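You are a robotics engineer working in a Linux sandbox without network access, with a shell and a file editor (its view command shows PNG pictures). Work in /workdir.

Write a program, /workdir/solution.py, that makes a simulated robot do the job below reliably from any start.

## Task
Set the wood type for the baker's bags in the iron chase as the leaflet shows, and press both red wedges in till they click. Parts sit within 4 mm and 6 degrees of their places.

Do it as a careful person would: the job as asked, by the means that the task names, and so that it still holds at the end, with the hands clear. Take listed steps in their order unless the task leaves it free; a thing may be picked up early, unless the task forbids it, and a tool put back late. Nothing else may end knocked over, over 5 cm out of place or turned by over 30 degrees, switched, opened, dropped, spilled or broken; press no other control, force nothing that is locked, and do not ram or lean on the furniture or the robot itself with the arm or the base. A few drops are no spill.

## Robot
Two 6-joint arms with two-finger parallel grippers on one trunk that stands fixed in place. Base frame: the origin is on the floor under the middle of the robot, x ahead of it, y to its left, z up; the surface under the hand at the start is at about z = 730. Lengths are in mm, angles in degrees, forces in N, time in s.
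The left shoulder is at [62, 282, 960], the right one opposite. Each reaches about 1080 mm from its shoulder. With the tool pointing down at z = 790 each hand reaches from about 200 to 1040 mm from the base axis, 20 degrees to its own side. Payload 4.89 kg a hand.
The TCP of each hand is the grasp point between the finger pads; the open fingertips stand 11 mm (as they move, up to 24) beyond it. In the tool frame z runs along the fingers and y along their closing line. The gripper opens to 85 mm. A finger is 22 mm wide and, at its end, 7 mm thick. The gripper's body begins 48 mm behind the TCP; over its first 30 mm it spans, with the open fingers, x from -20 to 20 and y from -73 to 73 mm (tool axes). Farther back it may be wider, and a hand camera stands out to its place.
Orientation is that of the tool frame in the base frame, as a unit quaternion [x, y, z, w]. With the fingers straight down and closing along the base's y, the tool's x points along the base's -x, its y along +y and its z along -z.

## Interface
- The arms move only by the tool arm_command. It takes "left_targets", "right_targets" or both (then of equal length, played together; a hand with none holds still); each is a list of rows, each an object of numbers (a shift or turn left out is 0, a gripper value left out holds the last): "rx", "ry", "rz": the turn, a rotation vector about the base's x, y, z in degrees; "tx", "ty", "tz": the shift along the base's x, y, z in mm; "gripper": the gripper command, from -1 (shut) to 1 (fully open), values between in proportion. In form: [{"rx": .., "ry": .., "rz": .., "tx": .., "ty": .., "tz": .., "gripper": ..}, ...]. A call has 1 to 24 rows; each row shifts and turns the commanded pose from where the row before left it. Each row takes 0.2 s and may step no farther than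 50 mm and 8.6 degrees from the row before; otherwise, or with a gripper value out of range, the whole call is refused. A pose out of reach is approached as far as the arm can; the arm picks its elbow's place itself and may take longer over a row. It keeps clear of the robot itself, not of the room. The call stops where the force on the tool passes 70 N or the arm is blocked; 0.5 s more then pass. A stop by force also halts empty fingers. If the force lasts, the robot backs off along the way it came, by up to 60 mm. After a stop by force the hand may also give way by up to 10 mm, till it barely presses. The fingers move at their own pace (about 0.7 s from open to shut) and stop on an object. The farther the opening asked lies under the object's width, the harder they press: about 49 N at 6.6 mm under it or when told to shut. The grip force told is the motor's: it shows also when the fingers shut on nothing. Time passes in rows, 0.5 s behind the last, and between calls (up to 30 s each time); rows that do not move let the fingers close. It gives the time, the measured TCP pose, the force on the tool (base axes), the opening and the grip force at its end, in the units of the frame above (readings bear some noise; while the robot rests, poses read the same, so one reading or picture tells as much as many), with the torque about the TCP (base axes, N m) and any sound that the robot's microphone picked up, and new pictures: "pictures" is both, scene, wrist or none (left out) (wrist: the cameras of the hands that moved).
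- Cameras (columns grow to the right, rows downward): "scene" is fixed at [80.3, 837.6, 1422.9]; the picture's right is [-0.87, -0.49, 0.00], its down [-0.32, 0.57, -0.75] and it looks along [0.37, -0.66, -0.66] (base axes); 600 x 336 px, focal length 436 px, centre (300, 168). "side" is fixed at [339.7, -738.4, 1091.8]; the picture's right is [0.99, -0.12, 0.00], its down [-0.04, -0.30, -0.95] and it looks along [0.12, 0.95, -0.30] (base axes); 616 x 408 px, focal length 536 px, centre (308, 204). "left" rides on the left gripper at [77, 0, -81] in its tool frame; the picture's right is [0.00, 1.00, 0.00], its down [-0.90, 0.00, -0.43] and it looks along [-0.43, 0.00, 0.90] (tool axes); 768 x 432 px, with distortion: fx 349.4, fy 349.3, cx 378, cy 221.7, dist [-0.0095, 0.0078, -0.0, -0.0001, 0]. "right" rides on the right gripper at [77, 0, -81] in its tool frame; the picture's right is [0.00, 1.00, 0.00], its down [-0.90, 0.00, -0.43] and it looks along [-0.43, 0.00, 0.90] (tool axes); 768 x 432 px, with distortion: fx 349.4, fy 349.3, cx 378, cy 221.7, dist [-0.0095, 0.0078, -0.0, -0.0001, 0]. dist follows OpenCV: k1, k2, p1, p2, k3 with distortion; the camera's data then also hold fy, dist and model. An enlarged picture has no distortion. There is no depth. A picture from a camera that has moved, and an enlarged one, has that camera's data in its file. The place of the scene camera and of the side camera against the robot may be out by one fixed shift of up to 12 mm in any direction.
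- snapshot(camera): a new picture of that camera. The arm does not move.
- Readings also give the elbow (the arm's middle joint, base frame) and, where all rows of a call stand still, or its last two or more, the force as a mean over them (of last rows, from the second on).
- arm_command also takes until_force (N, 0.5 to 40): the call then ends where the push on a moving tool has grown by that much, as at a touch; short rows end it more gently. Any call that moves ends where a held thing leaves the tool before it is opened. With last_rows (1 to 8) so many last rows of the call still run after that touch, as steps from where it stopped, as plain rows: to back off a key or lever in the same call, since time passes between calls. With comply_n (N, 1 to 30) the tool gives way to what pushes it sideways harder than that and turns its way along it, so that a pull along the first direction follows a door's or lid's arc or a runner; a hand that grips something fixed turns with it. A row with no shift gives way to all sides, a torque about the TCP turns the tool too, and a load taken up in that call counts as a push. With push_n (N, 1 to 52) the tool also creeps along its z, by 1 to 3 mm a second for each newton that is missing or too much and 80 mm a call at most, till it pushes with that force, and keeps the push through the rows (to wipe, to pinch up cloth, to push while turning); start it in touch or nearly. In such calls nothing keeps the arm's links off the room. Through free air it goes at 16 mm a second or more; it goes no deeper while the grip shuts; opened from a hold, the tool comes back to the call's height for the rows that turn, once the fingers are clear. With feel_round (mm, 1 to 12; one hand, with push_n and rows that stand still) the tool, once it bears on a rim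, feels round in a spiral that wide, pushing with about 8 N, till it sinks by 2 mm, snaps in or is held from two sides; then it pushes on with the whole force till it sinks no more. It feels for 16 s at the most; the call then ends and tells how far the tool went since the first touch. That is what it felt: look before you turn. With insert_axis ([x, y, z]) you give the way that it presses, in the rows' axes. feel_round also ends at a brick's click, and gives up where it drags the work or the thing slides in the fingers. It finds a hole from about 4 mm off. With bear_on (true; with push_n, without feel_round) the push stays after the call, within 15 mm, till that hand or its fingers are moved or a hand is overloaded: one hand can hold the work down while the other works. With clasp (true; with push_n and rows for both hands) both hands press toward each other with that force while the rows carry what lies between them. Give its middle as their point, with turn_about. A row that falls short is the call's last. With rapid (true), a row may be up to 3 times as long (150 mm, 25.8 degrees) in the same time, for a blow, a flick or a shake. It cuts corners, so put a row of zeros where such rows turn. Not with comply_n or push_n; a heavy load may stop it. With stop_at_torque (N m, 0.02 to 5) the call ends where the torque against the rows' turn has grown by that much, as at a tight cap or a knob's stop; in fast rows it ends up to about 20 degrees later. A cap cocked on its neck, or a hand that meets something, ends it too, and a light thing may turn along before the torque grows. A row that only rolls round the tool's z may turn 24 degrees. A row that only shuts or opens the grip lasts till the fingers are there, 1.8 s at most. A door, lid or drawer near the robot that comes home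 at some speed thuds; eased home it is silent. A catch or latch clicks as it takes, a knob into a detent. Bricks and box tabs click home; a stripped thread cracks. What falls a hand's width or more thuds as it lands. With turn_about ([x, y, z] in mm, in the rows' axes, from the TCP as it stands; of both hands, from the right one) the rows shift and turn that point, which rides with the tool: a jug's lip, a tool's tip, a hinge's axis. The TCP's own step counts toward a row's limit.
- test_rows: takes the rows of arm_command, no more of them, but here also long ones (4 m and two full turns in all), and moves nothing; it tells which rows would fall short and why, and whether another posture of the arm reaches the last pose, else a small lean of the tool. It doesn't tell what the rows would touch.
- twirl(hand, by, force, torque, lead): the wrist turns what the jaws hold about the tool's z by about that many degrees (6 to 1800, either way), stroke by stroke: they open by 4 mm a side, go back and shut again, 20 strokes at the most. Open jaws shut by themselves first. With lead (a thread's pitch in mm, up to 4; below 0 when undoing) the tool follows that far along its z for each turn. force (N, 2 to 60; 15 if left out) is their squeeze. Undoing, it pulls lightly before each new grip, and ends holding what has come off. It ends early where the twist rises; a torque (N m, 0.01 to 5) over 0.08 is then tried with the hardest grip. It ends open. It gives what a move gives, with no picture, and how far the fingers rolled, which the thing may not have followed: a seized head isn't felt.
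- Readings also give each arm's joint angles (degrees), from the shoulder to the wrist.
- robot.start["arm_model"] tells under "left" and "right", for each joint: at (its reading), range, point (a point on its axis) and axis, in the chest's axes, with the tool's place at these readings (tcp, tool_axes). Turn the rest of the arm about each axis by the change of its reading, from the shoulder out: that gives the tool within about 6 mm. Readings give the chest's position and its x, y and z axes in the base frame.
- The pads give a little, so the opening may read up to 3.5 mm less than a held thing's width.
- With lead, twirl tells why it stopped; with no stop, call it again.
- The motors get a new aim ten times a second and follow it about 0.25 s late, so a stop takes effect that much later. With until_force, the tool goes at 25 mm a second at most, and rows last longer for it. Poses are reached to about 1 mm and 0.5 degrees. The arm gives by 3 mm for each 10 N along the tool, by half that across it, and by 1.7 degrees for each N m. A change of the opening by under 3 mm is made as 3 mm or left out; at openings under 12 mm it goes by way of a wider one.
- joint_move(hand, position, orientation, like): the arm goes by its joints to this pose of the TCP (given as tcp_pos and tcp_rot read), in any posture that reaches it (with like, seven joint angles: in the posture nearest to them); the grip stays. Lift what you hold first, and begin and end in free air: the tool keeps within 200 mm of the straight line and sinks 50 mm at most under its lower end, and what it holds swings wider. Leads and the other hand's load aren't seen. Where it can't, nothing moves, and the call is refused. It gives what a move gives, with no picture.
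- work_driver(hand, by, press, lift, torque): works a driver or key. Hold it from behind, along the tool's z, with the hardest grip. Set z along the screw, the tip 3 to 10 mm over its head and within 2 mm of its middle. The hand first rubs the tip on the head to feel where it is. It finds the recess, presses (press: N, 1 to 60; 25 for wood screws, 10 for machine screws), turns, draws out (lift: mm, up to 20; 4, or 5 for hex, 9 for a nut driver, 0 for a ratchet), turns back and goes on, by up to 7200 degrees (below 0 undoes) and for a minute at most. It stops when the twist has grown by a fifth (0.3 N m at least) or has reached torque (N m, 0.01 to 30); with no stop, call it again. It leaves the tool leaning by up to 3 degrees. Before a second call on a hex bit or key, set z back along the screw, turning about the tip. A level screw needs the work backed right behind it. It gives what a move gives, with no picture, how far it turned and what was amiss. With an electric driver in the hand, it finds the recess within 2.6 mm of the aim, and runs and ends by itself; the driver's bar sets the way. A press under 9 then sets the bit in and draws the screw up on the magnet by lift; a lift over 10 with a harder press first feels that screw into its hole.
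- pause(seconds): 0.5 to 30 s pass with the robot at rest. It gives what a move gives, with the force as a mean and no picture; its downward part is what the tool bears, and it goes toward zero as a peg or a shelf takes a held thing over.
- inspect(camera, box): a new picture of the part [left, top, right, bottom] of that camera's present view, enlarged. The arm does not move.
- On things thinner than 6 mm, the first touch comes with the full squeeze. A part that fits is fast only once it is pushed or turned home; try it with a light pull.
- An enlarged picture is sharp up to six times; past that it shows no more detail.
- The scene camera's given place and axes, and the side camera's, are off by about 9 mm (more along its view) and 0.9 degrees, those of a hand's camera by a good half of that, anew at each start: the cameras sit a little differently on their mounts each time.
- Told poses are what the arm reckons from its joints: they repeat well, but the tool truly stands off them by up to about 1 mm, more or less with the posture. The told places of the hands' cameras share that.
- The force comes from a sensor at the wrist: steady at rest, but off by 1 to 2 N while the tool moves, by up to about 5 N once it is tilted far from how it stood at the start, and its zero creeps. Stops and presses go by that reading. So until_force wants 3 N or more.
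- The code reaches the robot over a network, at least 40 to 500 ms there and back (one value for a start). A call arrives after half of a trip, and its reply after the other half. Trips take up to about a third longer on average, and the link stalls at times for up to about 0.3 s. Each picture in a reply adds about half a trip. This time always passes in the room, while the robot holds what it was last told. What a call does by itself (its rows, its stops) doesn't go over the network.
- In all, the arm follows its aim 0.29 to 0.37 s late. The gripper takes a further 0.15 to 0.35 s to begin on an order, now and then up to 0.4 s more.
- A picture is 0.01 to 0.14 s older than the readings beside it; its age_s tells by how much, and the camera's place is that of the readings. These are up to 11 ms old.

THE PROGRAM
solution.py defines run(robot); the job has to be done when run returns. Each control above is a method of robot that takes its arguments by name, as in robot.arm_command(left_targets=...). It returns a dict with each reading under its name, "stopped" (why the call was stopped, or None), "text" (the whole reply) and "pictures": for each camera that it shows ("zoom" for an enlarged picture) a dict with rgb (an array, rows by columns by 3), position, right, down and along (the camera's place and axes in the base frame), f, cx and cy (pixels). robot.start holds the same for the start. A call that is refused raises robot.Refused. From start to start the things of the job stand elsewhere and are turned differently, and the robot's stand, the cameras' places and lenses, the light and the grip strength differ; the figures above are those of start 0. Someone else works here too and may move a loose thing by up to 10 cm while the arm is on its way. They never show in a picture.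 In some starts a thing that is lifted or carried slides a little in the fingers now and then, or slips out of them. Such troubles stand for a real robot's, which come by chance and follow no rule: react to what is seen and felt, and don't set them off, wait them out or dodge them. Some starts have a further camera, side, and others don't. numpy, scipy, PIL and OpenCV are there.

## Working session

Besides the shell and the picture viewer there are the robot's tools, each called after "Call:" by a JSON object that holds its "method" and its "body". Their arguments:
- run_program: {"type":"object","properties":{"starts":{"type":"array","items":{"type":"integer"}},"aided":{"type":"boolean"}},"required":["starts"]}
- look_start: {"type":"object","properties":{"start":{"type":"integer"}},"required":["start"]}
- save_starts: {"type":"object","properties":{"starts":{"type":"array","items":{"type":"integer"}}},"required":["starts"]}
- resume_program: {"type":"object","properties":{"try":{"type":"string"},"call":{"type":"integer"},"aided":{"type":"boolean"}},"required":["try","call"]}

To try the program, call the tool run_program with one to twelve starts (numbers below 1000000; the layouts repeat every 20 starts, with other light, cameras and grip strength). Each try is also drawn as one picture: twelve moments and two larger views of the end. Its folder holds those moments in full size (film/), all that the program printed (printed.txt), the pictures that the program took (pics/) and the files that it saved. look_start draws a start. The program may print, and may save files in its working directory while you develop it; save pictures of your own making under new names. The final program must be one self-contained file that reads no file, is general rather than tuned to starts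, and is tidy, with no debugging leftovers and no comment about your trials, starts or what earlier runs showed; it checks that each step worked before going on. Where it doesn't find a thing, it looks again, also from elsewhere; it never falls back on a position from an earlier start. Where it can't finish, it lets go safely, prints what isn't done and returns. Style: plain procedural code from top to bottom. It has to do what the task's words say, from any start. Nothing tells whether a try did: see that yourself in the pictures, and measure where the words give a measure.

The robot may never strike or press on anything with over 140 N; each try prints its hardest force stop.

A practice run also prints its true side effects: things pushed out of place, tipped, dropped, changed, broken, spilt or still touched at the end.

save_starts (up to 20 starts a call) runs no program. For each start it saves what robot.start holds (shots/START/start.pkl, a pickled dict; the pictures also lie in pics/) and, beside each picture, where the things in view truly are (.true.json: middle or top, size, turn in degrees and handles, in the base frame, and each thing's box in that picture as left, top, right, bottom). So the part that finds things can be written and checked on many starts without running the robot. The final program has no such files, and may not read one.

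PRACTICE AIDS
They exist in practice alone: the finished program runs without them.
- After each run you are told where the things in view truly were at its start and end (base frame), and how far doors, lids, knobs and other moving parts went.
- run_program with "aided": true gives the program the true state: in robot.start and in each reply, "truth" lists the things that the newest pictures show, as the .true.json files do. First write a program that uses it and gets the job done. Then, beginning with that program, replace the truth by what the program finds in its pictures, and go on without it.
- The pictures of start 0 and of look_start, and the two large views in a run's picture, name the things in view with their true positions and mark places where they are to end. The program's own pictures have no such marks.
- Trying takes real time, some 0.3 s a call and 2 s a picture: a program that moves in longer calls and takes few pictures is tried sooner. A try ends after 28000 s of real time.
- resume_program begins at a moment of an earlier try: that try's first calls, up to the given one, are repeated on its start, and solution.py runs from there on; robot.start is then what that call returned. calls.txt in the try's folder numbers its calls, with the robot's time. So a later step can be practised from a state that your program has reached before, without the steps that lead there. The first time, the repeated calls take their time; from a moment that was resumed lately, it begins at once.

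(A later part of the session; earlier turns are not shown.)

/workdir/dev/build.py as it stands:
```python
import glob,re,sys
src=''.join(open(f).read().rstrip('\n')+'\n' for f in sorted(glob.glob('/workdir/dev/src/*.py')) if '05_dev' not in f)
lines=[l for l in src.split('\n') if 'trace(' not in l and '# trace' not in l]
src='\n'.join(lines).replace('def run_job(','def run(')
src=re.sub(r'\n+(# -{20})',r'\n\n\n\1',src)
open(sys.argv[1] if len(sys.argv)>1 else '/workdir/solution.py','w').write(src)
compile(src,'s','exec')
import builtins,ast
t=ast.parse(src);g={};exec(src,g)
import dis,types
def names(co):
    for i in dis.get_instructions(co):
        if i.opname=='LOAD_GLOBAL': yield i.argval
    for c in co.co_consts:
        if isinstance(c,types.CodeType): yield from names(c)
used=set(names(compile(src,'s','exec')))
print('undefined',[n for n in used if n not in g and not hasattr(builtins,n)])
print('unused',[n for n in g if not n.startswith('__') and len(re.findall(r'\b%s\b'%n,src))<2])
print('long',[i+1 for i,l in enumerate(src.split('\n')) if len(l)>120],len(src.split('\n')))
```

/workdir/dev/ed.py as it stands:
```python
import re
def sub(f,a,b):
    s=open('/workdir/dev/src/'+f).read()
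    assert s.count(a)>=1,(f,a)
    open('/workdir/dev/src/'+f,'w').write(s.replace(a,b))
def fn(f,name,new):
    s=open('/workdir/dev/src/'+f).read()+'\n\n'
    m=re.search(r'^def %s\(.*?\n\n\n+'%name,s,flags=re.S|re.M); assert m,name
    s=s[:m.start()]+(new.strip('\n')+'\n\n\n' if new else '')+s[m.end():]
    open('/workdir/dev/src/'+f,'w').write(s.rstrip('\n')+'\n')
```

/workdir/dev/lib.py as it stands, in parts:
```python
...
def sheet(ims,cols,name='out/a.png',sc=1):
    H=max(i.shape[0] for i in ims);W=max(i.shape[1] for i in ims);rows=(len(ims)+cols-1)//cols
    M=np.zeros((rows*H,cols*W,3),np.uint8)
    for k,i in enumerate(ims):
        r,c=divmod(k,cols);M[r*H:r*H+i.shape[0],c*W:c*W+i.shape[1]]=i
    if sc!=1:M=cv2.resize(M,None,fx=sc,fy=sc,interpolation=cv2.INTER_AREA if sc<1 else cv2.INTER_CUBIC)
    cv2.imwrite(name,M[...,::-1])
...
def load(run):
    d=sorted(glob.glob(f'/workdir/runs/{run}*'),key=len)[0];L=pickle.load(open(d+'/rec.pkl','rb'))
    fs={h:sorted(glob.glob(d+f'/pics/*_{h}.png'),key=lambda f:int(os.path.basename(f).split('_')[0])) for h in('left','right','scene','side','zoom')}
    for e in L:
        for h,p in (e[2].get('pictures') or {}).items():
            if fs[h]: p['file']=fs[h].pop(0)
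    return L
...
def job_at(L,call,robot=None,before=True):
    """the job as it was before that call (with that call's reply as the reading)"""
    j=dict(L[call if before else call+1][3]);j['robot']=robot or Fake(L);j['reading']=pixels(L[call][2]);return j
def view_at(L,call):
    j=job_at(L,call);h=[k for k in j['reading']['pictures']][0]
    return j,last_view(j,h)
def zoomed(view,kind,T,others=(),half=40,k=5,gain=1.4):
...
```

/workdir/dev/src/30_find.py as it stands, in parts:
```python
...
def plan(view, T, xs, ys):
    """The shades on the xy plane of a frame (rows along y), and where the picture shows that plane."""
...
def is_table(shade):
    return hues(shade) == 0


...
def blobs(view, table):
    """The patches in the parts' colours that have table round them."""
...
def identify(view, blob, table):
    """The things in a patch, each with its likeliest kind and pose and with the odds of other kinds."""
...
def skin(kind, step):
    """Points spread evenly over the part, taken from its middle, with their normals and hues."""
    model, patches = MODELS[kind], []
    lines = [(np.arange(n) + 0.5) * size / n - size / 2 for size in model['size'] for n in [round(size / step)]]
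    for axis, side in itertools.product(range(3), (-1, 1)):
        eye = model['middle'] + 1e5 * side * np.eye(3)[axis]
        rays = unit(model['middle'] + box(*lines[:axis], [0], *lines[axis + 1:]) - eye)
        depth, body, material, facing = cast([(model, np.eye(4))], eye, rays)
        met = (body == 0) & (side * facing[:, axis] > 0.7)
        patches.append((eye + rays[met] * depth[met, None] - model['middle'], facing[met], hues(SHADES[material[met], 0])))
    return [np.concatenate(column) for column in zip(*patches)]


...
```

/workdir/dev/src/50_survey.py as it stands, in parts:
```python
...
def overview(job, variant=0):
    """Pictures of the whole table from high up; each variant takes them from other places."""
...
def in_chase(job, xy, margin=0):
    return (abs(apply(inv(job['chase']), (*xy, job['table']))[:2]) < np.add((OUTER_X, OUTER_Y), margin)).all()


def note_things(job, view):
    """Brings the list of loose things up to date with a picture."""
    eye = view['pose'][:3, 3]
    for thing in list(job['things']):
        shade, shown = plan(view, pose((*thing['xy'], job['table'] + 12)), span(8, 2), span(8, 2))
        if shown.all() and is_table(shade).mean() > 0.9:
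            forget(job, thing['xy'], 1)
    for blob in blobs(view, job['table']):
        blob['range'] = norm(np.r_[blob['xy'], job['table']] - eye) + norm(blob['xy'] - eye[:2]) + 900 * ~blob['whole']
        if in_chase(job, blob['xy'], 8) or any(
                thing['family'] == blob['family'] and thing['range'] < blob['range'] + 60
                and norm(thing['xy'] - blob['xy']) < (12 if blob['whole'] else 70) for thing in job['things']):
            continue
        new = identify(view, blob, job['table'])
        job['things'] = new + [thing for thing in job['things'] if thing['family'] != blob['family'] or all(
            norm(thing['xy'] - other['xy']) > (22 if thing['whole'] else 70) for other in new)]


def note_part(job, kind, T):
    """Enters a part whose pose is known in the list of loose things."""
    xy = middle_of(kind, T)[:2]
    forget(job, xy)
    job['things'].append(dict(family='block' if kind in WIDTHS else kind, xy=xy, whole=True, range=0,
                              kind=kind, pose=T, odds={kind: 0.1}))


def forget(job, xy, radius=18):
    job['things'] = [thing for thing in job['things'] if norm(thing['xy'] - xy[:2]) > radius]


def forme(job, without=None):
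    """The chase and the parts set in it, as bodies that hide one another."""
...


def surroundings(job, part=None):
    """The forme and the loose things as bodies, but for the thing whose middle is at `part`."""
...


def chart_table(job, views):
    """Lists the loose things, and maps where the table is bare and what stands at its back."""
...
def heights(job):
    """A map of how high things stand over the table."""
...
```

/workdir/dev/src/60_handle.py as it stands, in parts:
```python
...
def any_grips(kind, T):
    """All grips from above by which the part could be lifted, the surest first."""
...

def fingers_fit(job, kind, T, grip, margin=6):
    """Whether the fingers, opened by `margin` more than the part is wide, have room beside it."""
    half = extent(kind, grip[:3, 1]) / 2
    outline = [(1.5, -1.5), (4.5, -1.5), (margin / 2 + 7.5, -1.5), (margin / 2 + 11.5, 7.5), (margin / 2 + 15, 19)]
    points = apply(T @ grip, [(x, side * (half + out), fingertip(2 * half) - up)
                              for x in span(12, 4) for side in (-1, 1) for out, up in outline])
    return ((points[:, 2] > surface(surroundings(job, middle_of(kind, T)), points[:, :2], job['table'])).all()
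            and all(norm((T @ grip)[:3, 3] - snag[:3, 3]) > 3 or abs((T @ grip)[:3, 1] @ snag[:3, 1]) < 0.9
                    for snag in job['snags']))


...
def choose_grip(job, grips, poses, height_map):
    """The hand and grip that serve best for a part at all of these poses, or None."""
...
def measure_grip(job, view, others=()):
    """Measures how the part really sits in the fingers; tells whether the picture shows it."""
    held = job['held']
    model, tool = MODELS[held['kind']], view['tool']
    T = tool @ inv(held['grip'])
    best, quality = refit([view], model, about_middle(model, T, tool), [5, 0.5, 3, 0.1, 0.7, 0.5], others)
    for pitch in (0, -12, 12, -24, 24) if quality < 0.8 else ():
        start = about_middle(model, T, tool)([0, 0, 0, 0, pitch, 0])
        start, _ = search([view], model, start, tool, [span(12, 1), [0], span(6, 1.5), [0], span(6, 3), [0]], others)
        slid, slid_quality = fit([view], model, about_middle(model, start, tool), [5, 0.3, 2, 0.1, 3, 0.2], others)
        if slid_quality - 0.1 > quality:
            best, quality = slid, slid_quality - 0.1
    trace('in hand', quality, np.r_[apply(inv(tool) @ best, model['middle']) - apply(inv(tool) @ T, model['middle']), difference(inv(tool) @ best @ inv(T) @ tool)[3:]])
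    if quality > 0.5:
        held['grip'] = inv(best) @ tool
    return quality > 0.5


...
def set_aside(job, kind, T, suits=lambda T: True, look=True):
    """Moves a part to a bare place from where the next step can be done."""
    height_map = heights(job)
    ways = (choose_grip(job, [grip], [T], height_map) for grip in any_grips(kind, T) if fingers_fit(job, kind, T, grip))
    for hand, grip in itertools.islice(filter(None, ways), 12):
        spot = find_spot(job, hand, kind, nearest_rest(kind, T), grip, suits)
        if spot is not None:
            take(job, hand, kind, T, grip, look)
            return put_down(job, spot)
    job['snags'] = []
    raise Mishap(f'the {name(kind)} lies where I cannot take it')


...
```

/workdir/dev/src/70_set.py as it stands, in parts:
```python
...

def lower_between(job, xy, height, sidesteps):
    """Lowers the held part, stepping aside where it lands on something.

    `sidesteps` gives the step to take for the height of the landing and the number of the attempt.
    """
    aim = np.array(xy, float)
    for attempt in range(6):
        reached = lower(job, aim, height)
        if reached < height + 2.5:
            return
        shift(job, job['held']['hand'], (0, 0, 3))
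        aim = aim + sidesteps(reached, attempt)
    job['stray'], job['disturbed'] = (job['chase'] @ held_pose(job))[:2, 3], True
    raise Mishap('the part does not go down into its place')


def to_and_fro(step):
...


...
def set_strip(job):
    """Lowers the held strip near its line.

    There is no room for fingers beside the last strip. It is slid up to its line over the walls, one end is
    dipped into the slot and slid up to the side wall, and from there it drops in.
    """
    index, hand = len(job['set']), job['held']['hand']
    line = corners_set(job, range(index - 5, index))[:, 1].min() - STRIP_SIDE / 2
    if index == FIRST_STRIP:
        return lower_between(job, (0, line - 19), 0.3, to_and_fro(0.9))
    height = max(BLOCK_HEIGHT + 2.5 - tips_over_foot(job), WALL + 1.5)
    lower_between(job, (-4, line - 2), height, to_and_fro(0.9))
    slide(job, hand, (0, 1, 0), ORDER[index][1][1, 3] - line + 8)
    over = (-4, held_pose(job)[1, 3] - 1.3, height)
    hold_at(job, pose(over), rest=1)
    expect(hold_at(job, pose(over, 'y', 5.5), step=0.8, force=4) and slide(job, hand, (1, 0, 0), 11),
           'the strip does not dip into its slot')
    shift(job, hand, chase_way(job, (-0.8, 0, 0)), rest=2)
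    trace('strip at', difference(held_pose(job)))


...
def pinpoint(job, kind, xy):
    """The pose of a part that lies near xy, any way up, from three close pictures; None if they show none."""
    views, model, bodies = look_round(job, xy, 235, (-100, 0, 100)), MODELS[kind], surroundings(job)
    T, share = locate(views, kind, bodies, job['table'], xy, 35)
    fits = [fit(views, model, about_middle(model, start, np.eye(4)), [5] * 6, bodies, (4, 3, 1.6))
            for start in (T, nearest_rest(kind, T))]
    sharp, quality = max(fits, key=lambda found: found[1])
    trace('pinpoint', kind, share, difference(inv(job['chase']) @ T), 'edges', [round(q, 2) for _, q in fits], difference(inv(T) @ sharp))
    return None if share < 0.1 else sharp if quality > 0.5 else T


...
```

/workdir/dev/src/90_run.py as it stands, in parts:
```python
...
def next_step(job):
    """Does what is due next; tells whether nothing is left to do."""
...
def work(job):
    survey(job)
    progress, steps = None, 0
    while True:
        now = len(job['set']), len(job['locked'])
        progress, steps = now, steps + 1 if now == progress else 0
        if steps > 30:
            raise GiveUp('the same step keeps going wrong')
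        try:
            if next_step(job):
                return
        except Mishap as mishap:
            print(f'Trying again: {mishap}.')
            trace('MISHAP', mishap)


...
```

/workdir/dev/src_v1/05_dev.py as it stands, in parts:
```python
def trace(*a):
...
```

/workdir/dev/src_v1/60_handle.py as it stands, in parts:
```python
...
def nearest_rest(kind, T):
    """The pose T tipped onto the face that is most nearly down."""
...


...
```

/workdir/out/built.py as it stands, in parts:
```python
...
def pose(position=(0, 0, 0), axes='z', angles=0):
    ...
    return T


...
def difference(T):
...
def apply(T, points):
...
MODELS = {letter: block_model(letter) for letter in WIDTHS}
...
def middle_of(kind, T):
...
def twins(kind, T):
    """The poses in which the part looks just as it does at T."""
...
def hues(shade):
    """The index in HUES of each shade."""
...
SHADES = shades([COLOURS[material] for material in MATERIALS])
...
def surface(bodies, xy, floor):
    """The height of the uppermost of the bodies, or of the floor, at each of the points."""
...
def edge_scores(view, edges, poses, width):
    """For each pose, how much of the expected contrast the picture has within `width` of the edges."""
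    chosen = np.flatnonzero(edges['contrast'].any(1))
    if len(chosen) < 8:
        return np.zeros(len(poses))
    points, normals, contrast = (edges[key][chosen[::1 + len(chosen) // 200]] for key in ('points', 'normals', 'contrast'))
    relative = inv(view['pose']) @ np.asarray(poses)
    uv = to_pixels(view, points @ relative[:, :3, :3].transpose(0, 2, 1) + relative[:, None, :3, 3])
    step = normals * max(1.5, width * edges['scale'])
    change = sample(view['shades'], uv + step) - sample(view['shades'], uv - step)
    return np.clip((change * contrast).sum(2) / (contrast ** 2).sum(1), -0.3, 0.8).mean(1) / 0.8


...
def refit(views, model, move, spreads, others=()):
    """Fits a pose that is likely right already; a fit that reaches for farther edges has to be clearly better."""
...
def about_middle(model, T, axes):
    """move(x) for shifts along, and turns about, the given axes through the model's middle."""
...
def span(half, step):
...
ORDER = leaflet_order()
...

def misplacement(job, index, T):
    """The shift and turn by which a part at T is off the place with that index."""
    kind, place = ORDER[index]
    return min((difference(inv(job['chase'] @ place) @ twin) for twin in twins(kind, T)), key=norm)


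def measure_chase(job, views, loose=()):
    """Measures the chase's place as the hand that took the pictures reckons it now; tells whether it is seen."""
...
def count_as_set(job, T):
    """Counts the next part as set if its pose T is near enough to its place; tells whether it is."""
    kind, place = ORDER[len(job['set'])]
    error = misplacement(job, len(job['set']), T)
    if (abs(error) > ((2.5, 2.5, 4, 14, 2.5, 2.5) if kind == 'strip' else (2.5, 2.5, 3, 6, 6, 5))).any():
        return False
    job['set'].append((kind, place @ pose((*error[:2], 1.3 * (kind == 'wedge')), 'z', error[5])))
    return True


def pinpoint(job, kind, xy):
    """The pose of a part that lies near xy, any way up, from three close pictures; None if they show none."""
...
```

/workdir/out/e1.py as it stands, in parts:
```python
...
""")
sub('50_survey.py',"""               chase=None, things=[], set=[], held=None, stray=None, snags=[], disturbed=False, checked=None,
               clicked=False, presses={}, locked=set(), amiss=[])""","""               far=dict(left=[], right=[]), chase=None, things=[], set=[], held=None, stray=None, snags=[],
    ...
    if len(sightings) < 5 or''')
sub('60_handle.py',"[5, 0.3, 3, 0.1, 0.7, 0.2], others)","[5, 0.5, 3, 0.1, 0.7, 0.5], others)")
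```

View /workdir/out/a.png

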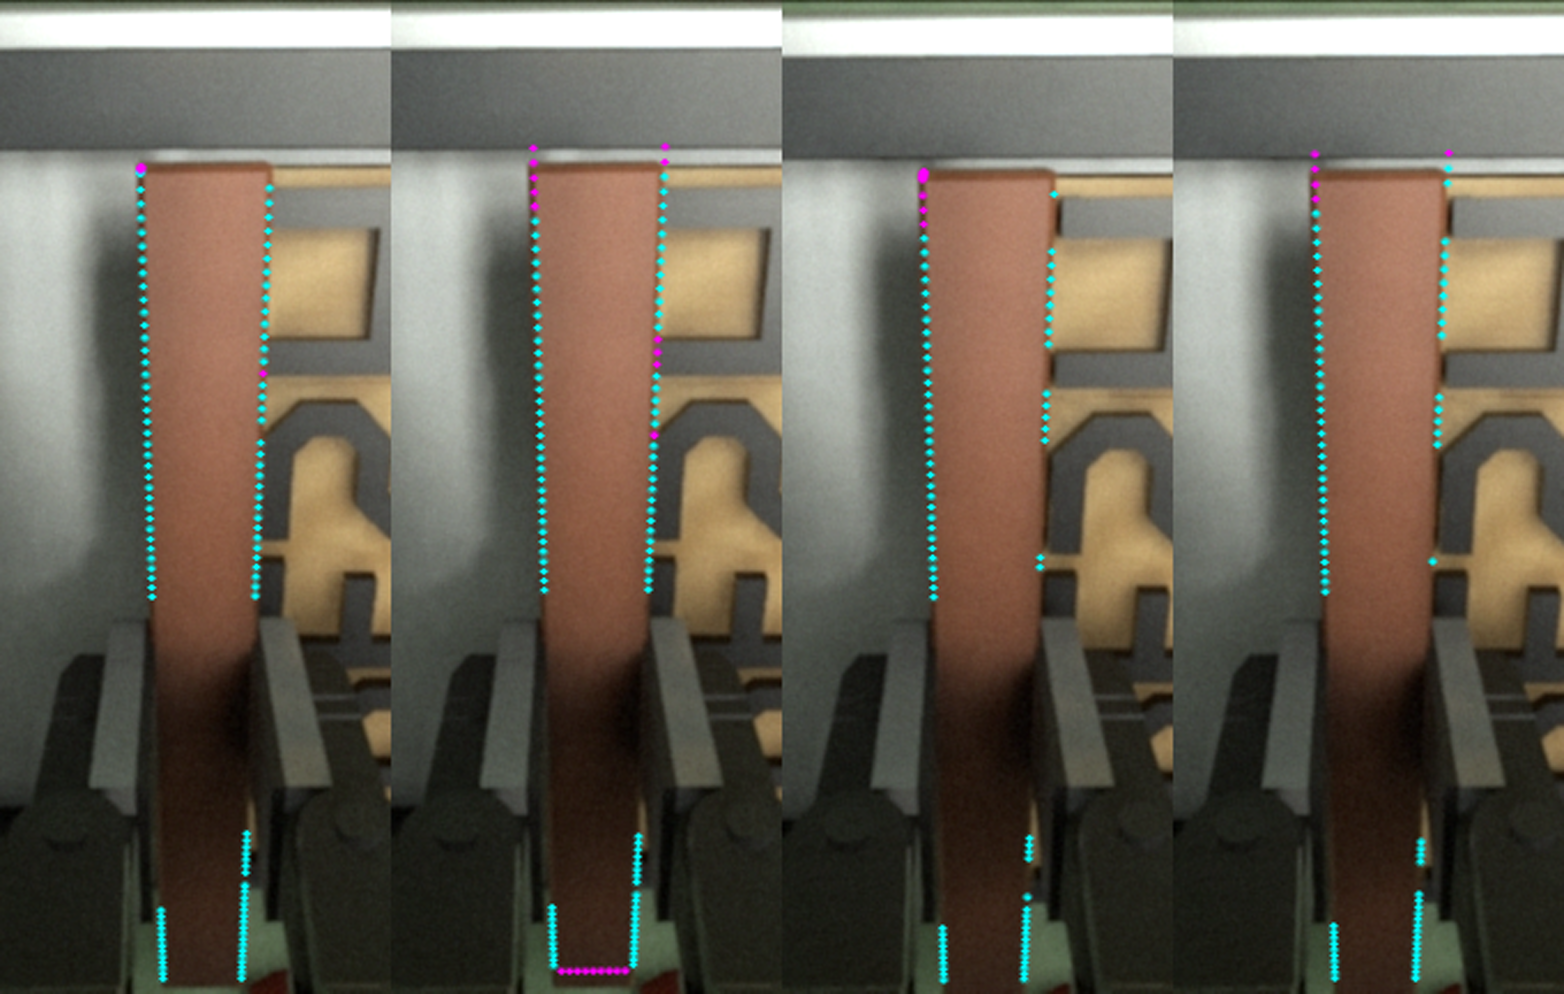

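```bash
cd /workdir; cat > out/e2.py <<'EOF'
import sys; sys.path.insert(0,'dev')
from ed import *
fn('50_survey.py','note_things','''
def note_things(job, view):
    """Brings the list of loose things up to date with a picture; a nearer look overrules a farther one."""
    eye = view['pose'][:3, 3]

    def remoteness(xy):
        return norm(np.r_[xy, job['table']] - eye) + norm(xy - eye[:2])

    def is_gone(thing):
        shade, shown = plan(view, pose((*thing['xy'], job['table'] + 12)), span(10, 2), span(10, 2))
        doubtful = thing['range'] > remoteness(thing['xy']) + 60
        return shown.all() and (is_table(shade).mean() > 0.9
                                or doubtful and (hues(shade) == HUES.index(thing['family'])).mean() < 0.05)

    job['things'] = [thing for thing in job['things'] if not is_gone(thing)]
    for blob in blobs(view, job['table']):
        blob['range'] = remoteness(blob['xy']) + 900 * ~blob['whole']
        if in_chase(job, blob['xy'], 8) or any(
                thing['family'] == blob['family'] and thing['range'] < blob['range'] + 60
                and norm(thing['xy'] - blob['xy']) < (12 if blob['whole'] else 70) for thing in job['things']):
            continue
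        new = identify(view, blob, job['table'])
        job['things'] = new + [thing for thing in job['things'] if thing['family'] != blob['family'] or all(
            norm(thing['xy'] - other['xy']) > (22 if thing['whole'] else 70) for other in new)]
''')
fn('50_survey.py','note_part','''
def note_part(job, kind, T):
    """Enters a part whose pose is known in the list of loose things, in place of whatever was noted there."""
    for x in span(56, 14) if kind == 'strip' else [0]:
        forget(job, middle_of(kind, T @ pose((x, 0, 0))), 12 if x else 18)
    job['things'].append(dict(family='block' if kind in WIDTHS else kind, xy=middle_of(kind, T)[:2], whole=True,
                              range=0, kind=kind, pose=T, odds={kind: 0.1}))
''')
sub('60_handle.py','''    return ((points[:, 2] > surface(surroundings(job, middle_of(kind, T)), points[:, :2], job['table'])).all()
            and all(norm((T @ grip)[:3, 3] - snag[:3, 3]) > 3 or abs((T @ grip)[:3, 1] @ snag[:3, 1]) < 0.9
                    for snag in job['snags']))
''','''    ground = surface(surroundings(job, middle_of(kind, T)), points[:, :2], job['table'])
    return (points[:, 2] > ground).all() and not has_failed(job, T @ grip)
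''')
sub('60_handle.py','''def fingers_fit(''','''def has_failed(job, tool):
    """Whether a grip at this pose of the tool has been tried in vain."""
    return any(norm(tool[:3, 3] - snag[:3, 3]) < 3 and abs(tool[:3, 1] @ snag[:3, 1]) > 0.9 for snag in job['snags'])


def fingers_fit(''')
sub('60_handle.py','''    """Moves a part to a bare place from where the next step can be done."""
    height_map = heights(job)
    ways = (choose_grip(job, [grip], [T], height_map) for grip in any_grips(kind, T) if fingers_fit(job, kind, T, grip))
''','''    """Moves a part to a bare place from where the next step can be done. Tight grips are felt for if none is free."""
    height_map, grips = heights(job), [grip for grip in any_grips(kind, T) if not has_failed(job, T @ grip)]
    grips = [grip for grip in grips if fingers_fit(job, kind, T, grip)] or grips
    ways = (choose_grip(job, [grip], [T], height_map) for grip in grips)
''')
sub('60_handle.py','''    """Measures how the part really sits in the fingers; tells whether the picture shows it."""
    held = job['held']
    model, tool = MODELS[held['kind']], view['tool']
    T = tool @ inv(held['grip'])
    best, quality = refit([view], model, about_middle(model, T, tool), [5, 0.5, 3, 0.1, 0.7, 0.5], others)
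''','''    """Measures how the part really sits in the fingers; tells whether the picture shows it.

    Only its ends tell where a strip sits, and they don't always show, so it is expected to sit as it was taken.
    """
    held = job['held']
    model, tool = MODELS[held['kind']], view['tool']
    T, (along, deep) = tool @ inv(held['grip']), (0.6, 0.5) if held['kind'] == 'strip' else (5, 3)
    best, quality = refit([view], model, about_middle(model, T, tool), [along, 0.5, deep, 0.1, 0.7, 0.5], others)
''')
sub('70_set.py','''def lower_between(job, xy, height, sidesteps):''','''def lower_between(job, xy, height, sidesteps, slack=2.5):''')
sub('70_set.py','''reached < height + 2.5''','''reached < height + slack''')
sub('70_set.py','''0.3, to_and_fro(0.9))''','''0.3, to_and_fro(1.2), 6)''')
sub('70_set.py','''    fits = [fit(views, model, about_middle(model, start, np.eye(4)), [5] * 6, bodies, (4, 3, 1.6))
            for start in (T, nearest_rest(kind, T))]
    sharp, quality = max(fits, key=lambda found: found[1])
''','''    fits = [fit(views, model, about_middle(model, start, np.eye(4)), [5, 5, 5, lean, lean, 5], bodies, (4, 3, 1.6))
            for start, lean in ((nearest_rest(kind, T), 0.2), (nearest_rest(kind, T), 5), (T, 5))]
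    sharp, quality = fits[np.argmax([quality for _, quality in fits] + np.array([0.06, 0, 0]))]
''')
sub('90_run.py','''        try:
            if next_step(job):''','''        try:
            if steps and steps % 8 == 0 and not job['held']:
                chart_table(job, overview(job, steps // 8))
            if next_step(job):''')
EOF
python out/e2.py
cat > out/t10.py <<'EOF'
import sys,re; sys.path.insert(0,'dev')
from lib import *
import lib
lib.trace=lambda *a:None
for d in sorted(glob.glob('runs/016_start*'))+sorted(glob.glob('runs/014_start1[5-9]')):
    run=d.split('/')[1];L=load(run);o=[]
    for l in open(d+'/trace.txt'):
        m=re.match(r'\[(\d+)\] in hand',l)
        if not m: continue
        c=int(m.group(1))
        if L[c][3]['held']['kind']!='strip': continue
        j,v=view_at(L,c);j['held']=dict(j['held']);g=j['held']['grip']
        ok=measure_grip(j,v,forme(j));s=difference(inv(j['held']['grip'])@g)
        a=apply(inv(j['held']['grip']),MODELS['strip']['middle'])-apply(inv(g),MODELS['strip']['middle'])
        o.append('%d:%s(%.1f %.1f %.1f)'%(c,'' if ok else 'NO',a[0],a[2],s[4]))
    print(run,' '.join(o))
for run,c in (('016_start14',126),):
    L=load(run);j,v=view_at(L,c);note_things(j,v);print([(t['kind'],t['xy'].round()) for t in j['things']])
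L=load('016_start8');j=job_at(L,len(L)-4);print([(t['kind'],t['xy'].round(),t['range']//1) for t in j['things']])
EOF
python out/t10.py
```

```text
016_start10 152:(-0.1 -0.5 -0.2) 169:(0.1 -0.4 -0.0) 290:(0.1 -0.2 0.1)
016_start13 134:(0.0 -0.1 0.1) 261:(0.2 -0.1 -0.0)
016_start14 
016_start18 141:(-0.2 -0.3 0.3) 162:(-0.0 0.1 -0.1) 182:(0.2 -0.2 0.3) 317:(-0.0 -0.2 0.0) 335:(0.3 -0.1 0.1) 338:(0.0 0.0 0.0) 353:(0.1 -0.2 0.2)
016_start8 133:(0.1 -0.0 -0.0) 154:(-0.1 -0.1 -0.4) 174:(0.1 -0.0 -0.0) 195:(-0.0 -0.1 -0.2) 215:(0.1 -0.0 0.0) 236:(-0.0 -0.1 -0.2) 256:(0.1 -0.0 -0.1) 277:(-0.0 -0.0 -0.2) 297:(0.1 -0.0 -0.0) 318:(-0.0 -0.0 -0.2) 338:(0.7 -0.0 -0.2)
016_start9 134:(0.0 -0.2 0.2) 137:(-0.0 0.1 -0.2) 152:(0.1 -0.2 0.1) 155:(-0.0 0.0 -0.0) 170:(0.1 -0.3 -0.2) 300:(-0.0 -0.1 -0.2)
014_start15 161:(-0.0 -0.2 0.2) 300:(-0.0 -0.3 0.3) 317:(0.1 -0.4 -0.0)
014_start16 146:(-0.0 -0.1 0.0) 274:(0.1 -0.2 -0.3)
014_start17 156:(0.2 -0.1 0.0) 283:(-0.0 -0.1 -0.0)
014_start18 141:(0.2 -0.3 0.4) 276:(0.0 -0.1 0.1)
014_start19 144:(0.6 -0.3 -0.2) 271:(-0.1 -0.1 -0.3)
[('strip', array([538., 344.])), ('wedge', array([ 633., -221.])), ('P', array([ 491., -205.])), ('A', array([ 395., -227.])), ('N', array([ 569., -205.])), ('E', array([664.,  25.])), ('D', array([522., 366.])), ('D', array([536., 311.])), ('D', array([387., 155.])), ('strip', array([ 589., -509.])), ('D', array([ 774., -749.])), ('D', array([ 854., -730.])), ('D', array([ 890., -803.])), ('D', array([ 319., -728.])), ('wedge', array([672., 217.])), ('B', array([616., 112.])), ('R', array([396., 343.]))]
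[('wedge', array([656., 212.]), np.float64(413.0)), ('wedge', array([ 771., -139.]), np.float64(295.0)), ('N', array([ 668., -104.]), np.float64(432.0)), ('P', array([ 590., -104.]), np.float64(409.0)), ('D', array([ 753., -225.]), np.float64(1276.0)), ('D', array([ 720., -290.]), np.float64(1276.0)), ('D', array([ 887., -631.]), np.float64(2026.0)), ('D', array([ 941., -705.]), np.float64(2026.0)), ('D', array([ 790., -666.]), np.float64(2043.0)), ('D', array([ 901., -781.]), np.float64(2043.0)), ('D', array([912., 676.]), np.float64(2033.0)), ('strip', array([ 749., -252.]), 0)]
```

```bash
cd /workdir; cat > out/t11.py <<'EOF'
import sys,re; sys.path.insert(0,'dev')
from lib import *
import lib
lib.trace=lambda *a:None
for d in sorted(glob.glob('runs/016_start*'))+['runs/014_start8','runs/014_start13']:
    run=d.split('/')[1];L=load(run)
    for l in open(d+'/trace.txt'):
        m=re.match(r'\[(\d+)\] pinpoint strip',l)
        if not m: continue
        c=int(m.group(1));cs=[k for k in range(c,c-12,-1) if L[k][2].get('pictures')][:3]
        views=[view_at(L,k)[1] for k in cs];j=job_at(L,c);idx=len(j['set'])
        lib.look_round=lambda *a:views
        T=pinpoint(j,'strip',(j['chase']@ORDER[idx][1])[:2,3])
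        print(run,c,idx,misplacement(j,idx,T))
EOF
python out/t11.py
```

```text
016_start10 186 5 [ 0.69 -0.01  1.56 -0.06 -0.   -0.09]
016_start10 304 11 [ 0.22 -2.61  0.52  0.06 -0.01  0.13]
016_start13 151 5 [ -0.47  -2.88   0.11 -11.93  -0.03  -0.08]
016_start13 156 5 [1.06 1.24 2.55 3.3  0.43 0.01]
016_start13 275 11 [-0.73 -0.38 -0.2  -0.06  0.02  0.24]
016_start18 207 5 [ 1.52 -0.08  1.2  -0.01  0.02 -0.  ]
016_start18 366 11 [-0.05 -1.41  0.29 -0.05 -0.    0.54]
016_start8 365 5 [ 0.82  0.37  0.79 -0.01 -0.02 -0.13]
016_start9 192 5 [ 0.31  0.08  1.45  0.02  0.02 -0.02]
016_start9 313 11 [-0.39  0.04 -0.29  3.19  0.22 -0.09]
014_start8 222 5 [ 0.62  0.49  1.73 -0.   -0.03 -0.03]
014_start8 420 11 [-1.26 -1.44  0.07 -0.01 -0.02 -0.54]
014_start8 425 11 [-1.34 -1.6  -0.16 -0.   -0.02 -0.55]
014_start8 436 11 [-1.28 -1.61  0.01 -0.01  0.01 -0.56]
014_start8 447 11 [-1.42 -1.67  0.03 -0.01 -0.01 -0.57]
014_start13 303 5 [  1.55  -3.58   0.1  -13.62   0.23   0.02]
014_start13 308 5 [  1.5   -2.99   0.35 -11.58   0.2   -0.04]
014_start13 319 5 [  0.97  -3.11   0.45 -11.87  -0.21  -0.06]
014_start13 330 5 [  1.54  -3.53   0.74 -13.77   0.19  -0.05]
014_start13 341 5 [ 0.91 -2.5   0.42 -9.95 -0.29  0.  ]
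014_start13 486 11 [-1.82 -1.88 -0.04 -0.01 -0.03  0.83]
```

```bash
cd /workdir; python - <<'EOF'
import sys; sys.path.insert(0,'dev')
from ed import *
sub('50_survey.py',"pose((x, 0, 0))), 12 if x else 18)","pose((x, 0, 0))))")
sub('50_survey.py',"mean() < 0.05)","mean() < 0.25)")
EOF
cat > out/t12.py <<'EOF'
import sys,re; sys.path.insert(0,'dev')
from lib import *
import lib
lib.trace=lambda *a:None
ims=[]
for run,c in (('016_start13',151),('016_start10',304)):
    L=load(run);cs=[k for k in range(c,c-12,-1) if L[k][2].get('pictures')][:3]
    views=[view_at(L,k)[1] for k in cs];j=job_at(L,c);idx=len(j['set'])
    P=j['chase']@ORDER[idx][1]
    ims+=[zoomed(v,'strip',P,forme(j),half=130,k=2,gain=1.3) for v in views]
sheet(ims,3)
EOF
python out/t12.py
```

```text
(no output)
```

View /workdir/out/a.png

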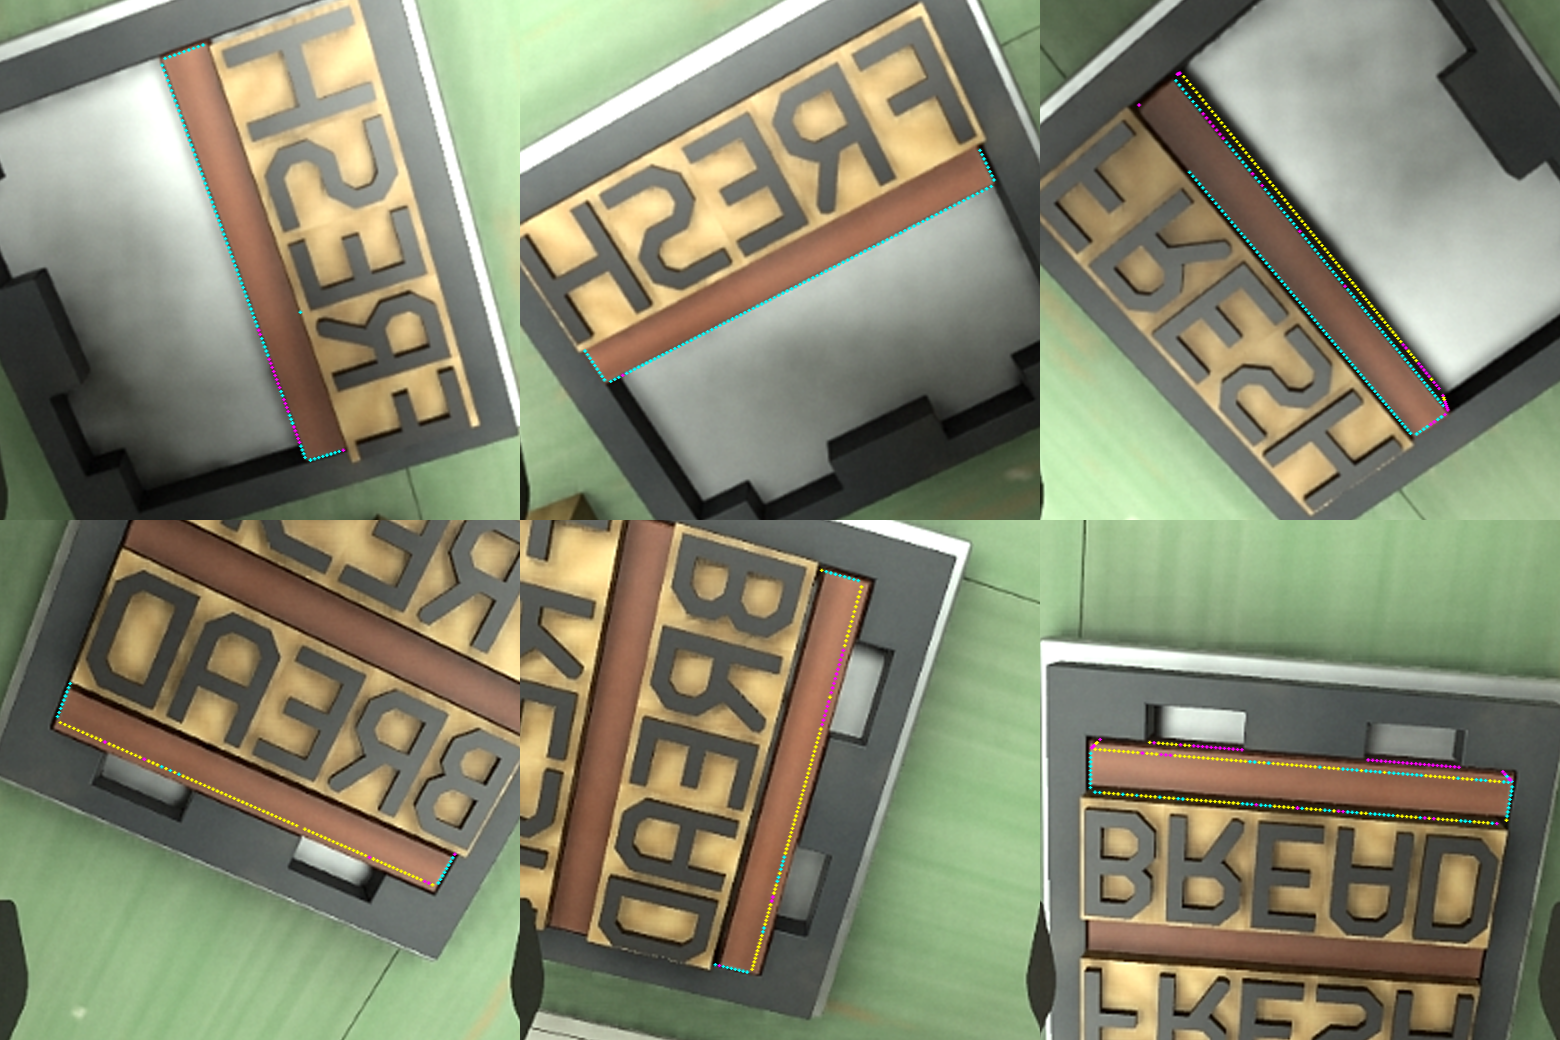

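```bash
cd /workdir; python - <<'EOF'
import sys; sys.path.insert(0,'dev')
from ed import *
fn('70_set.py','misplacement','''
def misplacement(job, index, T):
    """The shift and turn by which the top of a part at T is off the place with that index."""
    kind, place = ORDER[index]
    top = pose((0, 0, MODELS[kind]['size'][2]))
    return min((difference(inv(job['chase'] @ place @ top) @ twin @ top) for twin in twins(kind, T)), key=norm)
''')
sub('70_set.py',"((2.5, 2.5, 4, 14, 2.5, 2.5) if kind == 'strip'","((2.5, 3.6, 4, 15, 2.5, 2.5) if kind == 'strip'")
sub('20_see.py','''    points, normals, contrast = (edges[key][chosen[::1 + len(chosen) // 200]] for key in ('points', 'normals', 'contrast'))
''','''    chosen = chosen[::1 + len(chosen) // 200]
    points, normals, contrast = (edges[key][chosen] for key in ('points', 'normals', 'contrast'))
''')
sub('30_find.py','''        patches.append((eye + rays[met] * depth[met, None] - model['middle'], facing[met], hues(SHADES[material[met], 0])))
''','''        points = eye + rays[met] * depth[met, None] - model['middle']
        patches.append((points, facing[met], hues(SHADES[material[met], 0])))
''')
EOF
python dev/build.py out/built.py; cat solution.py
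```

```text
undefined []
unused ['run']
long [] 1812
import sys; sys.path.insert(0,'/workdir/dev')
from runner import go
import lib
def run(robot): go(robot,lib.run_job)
```

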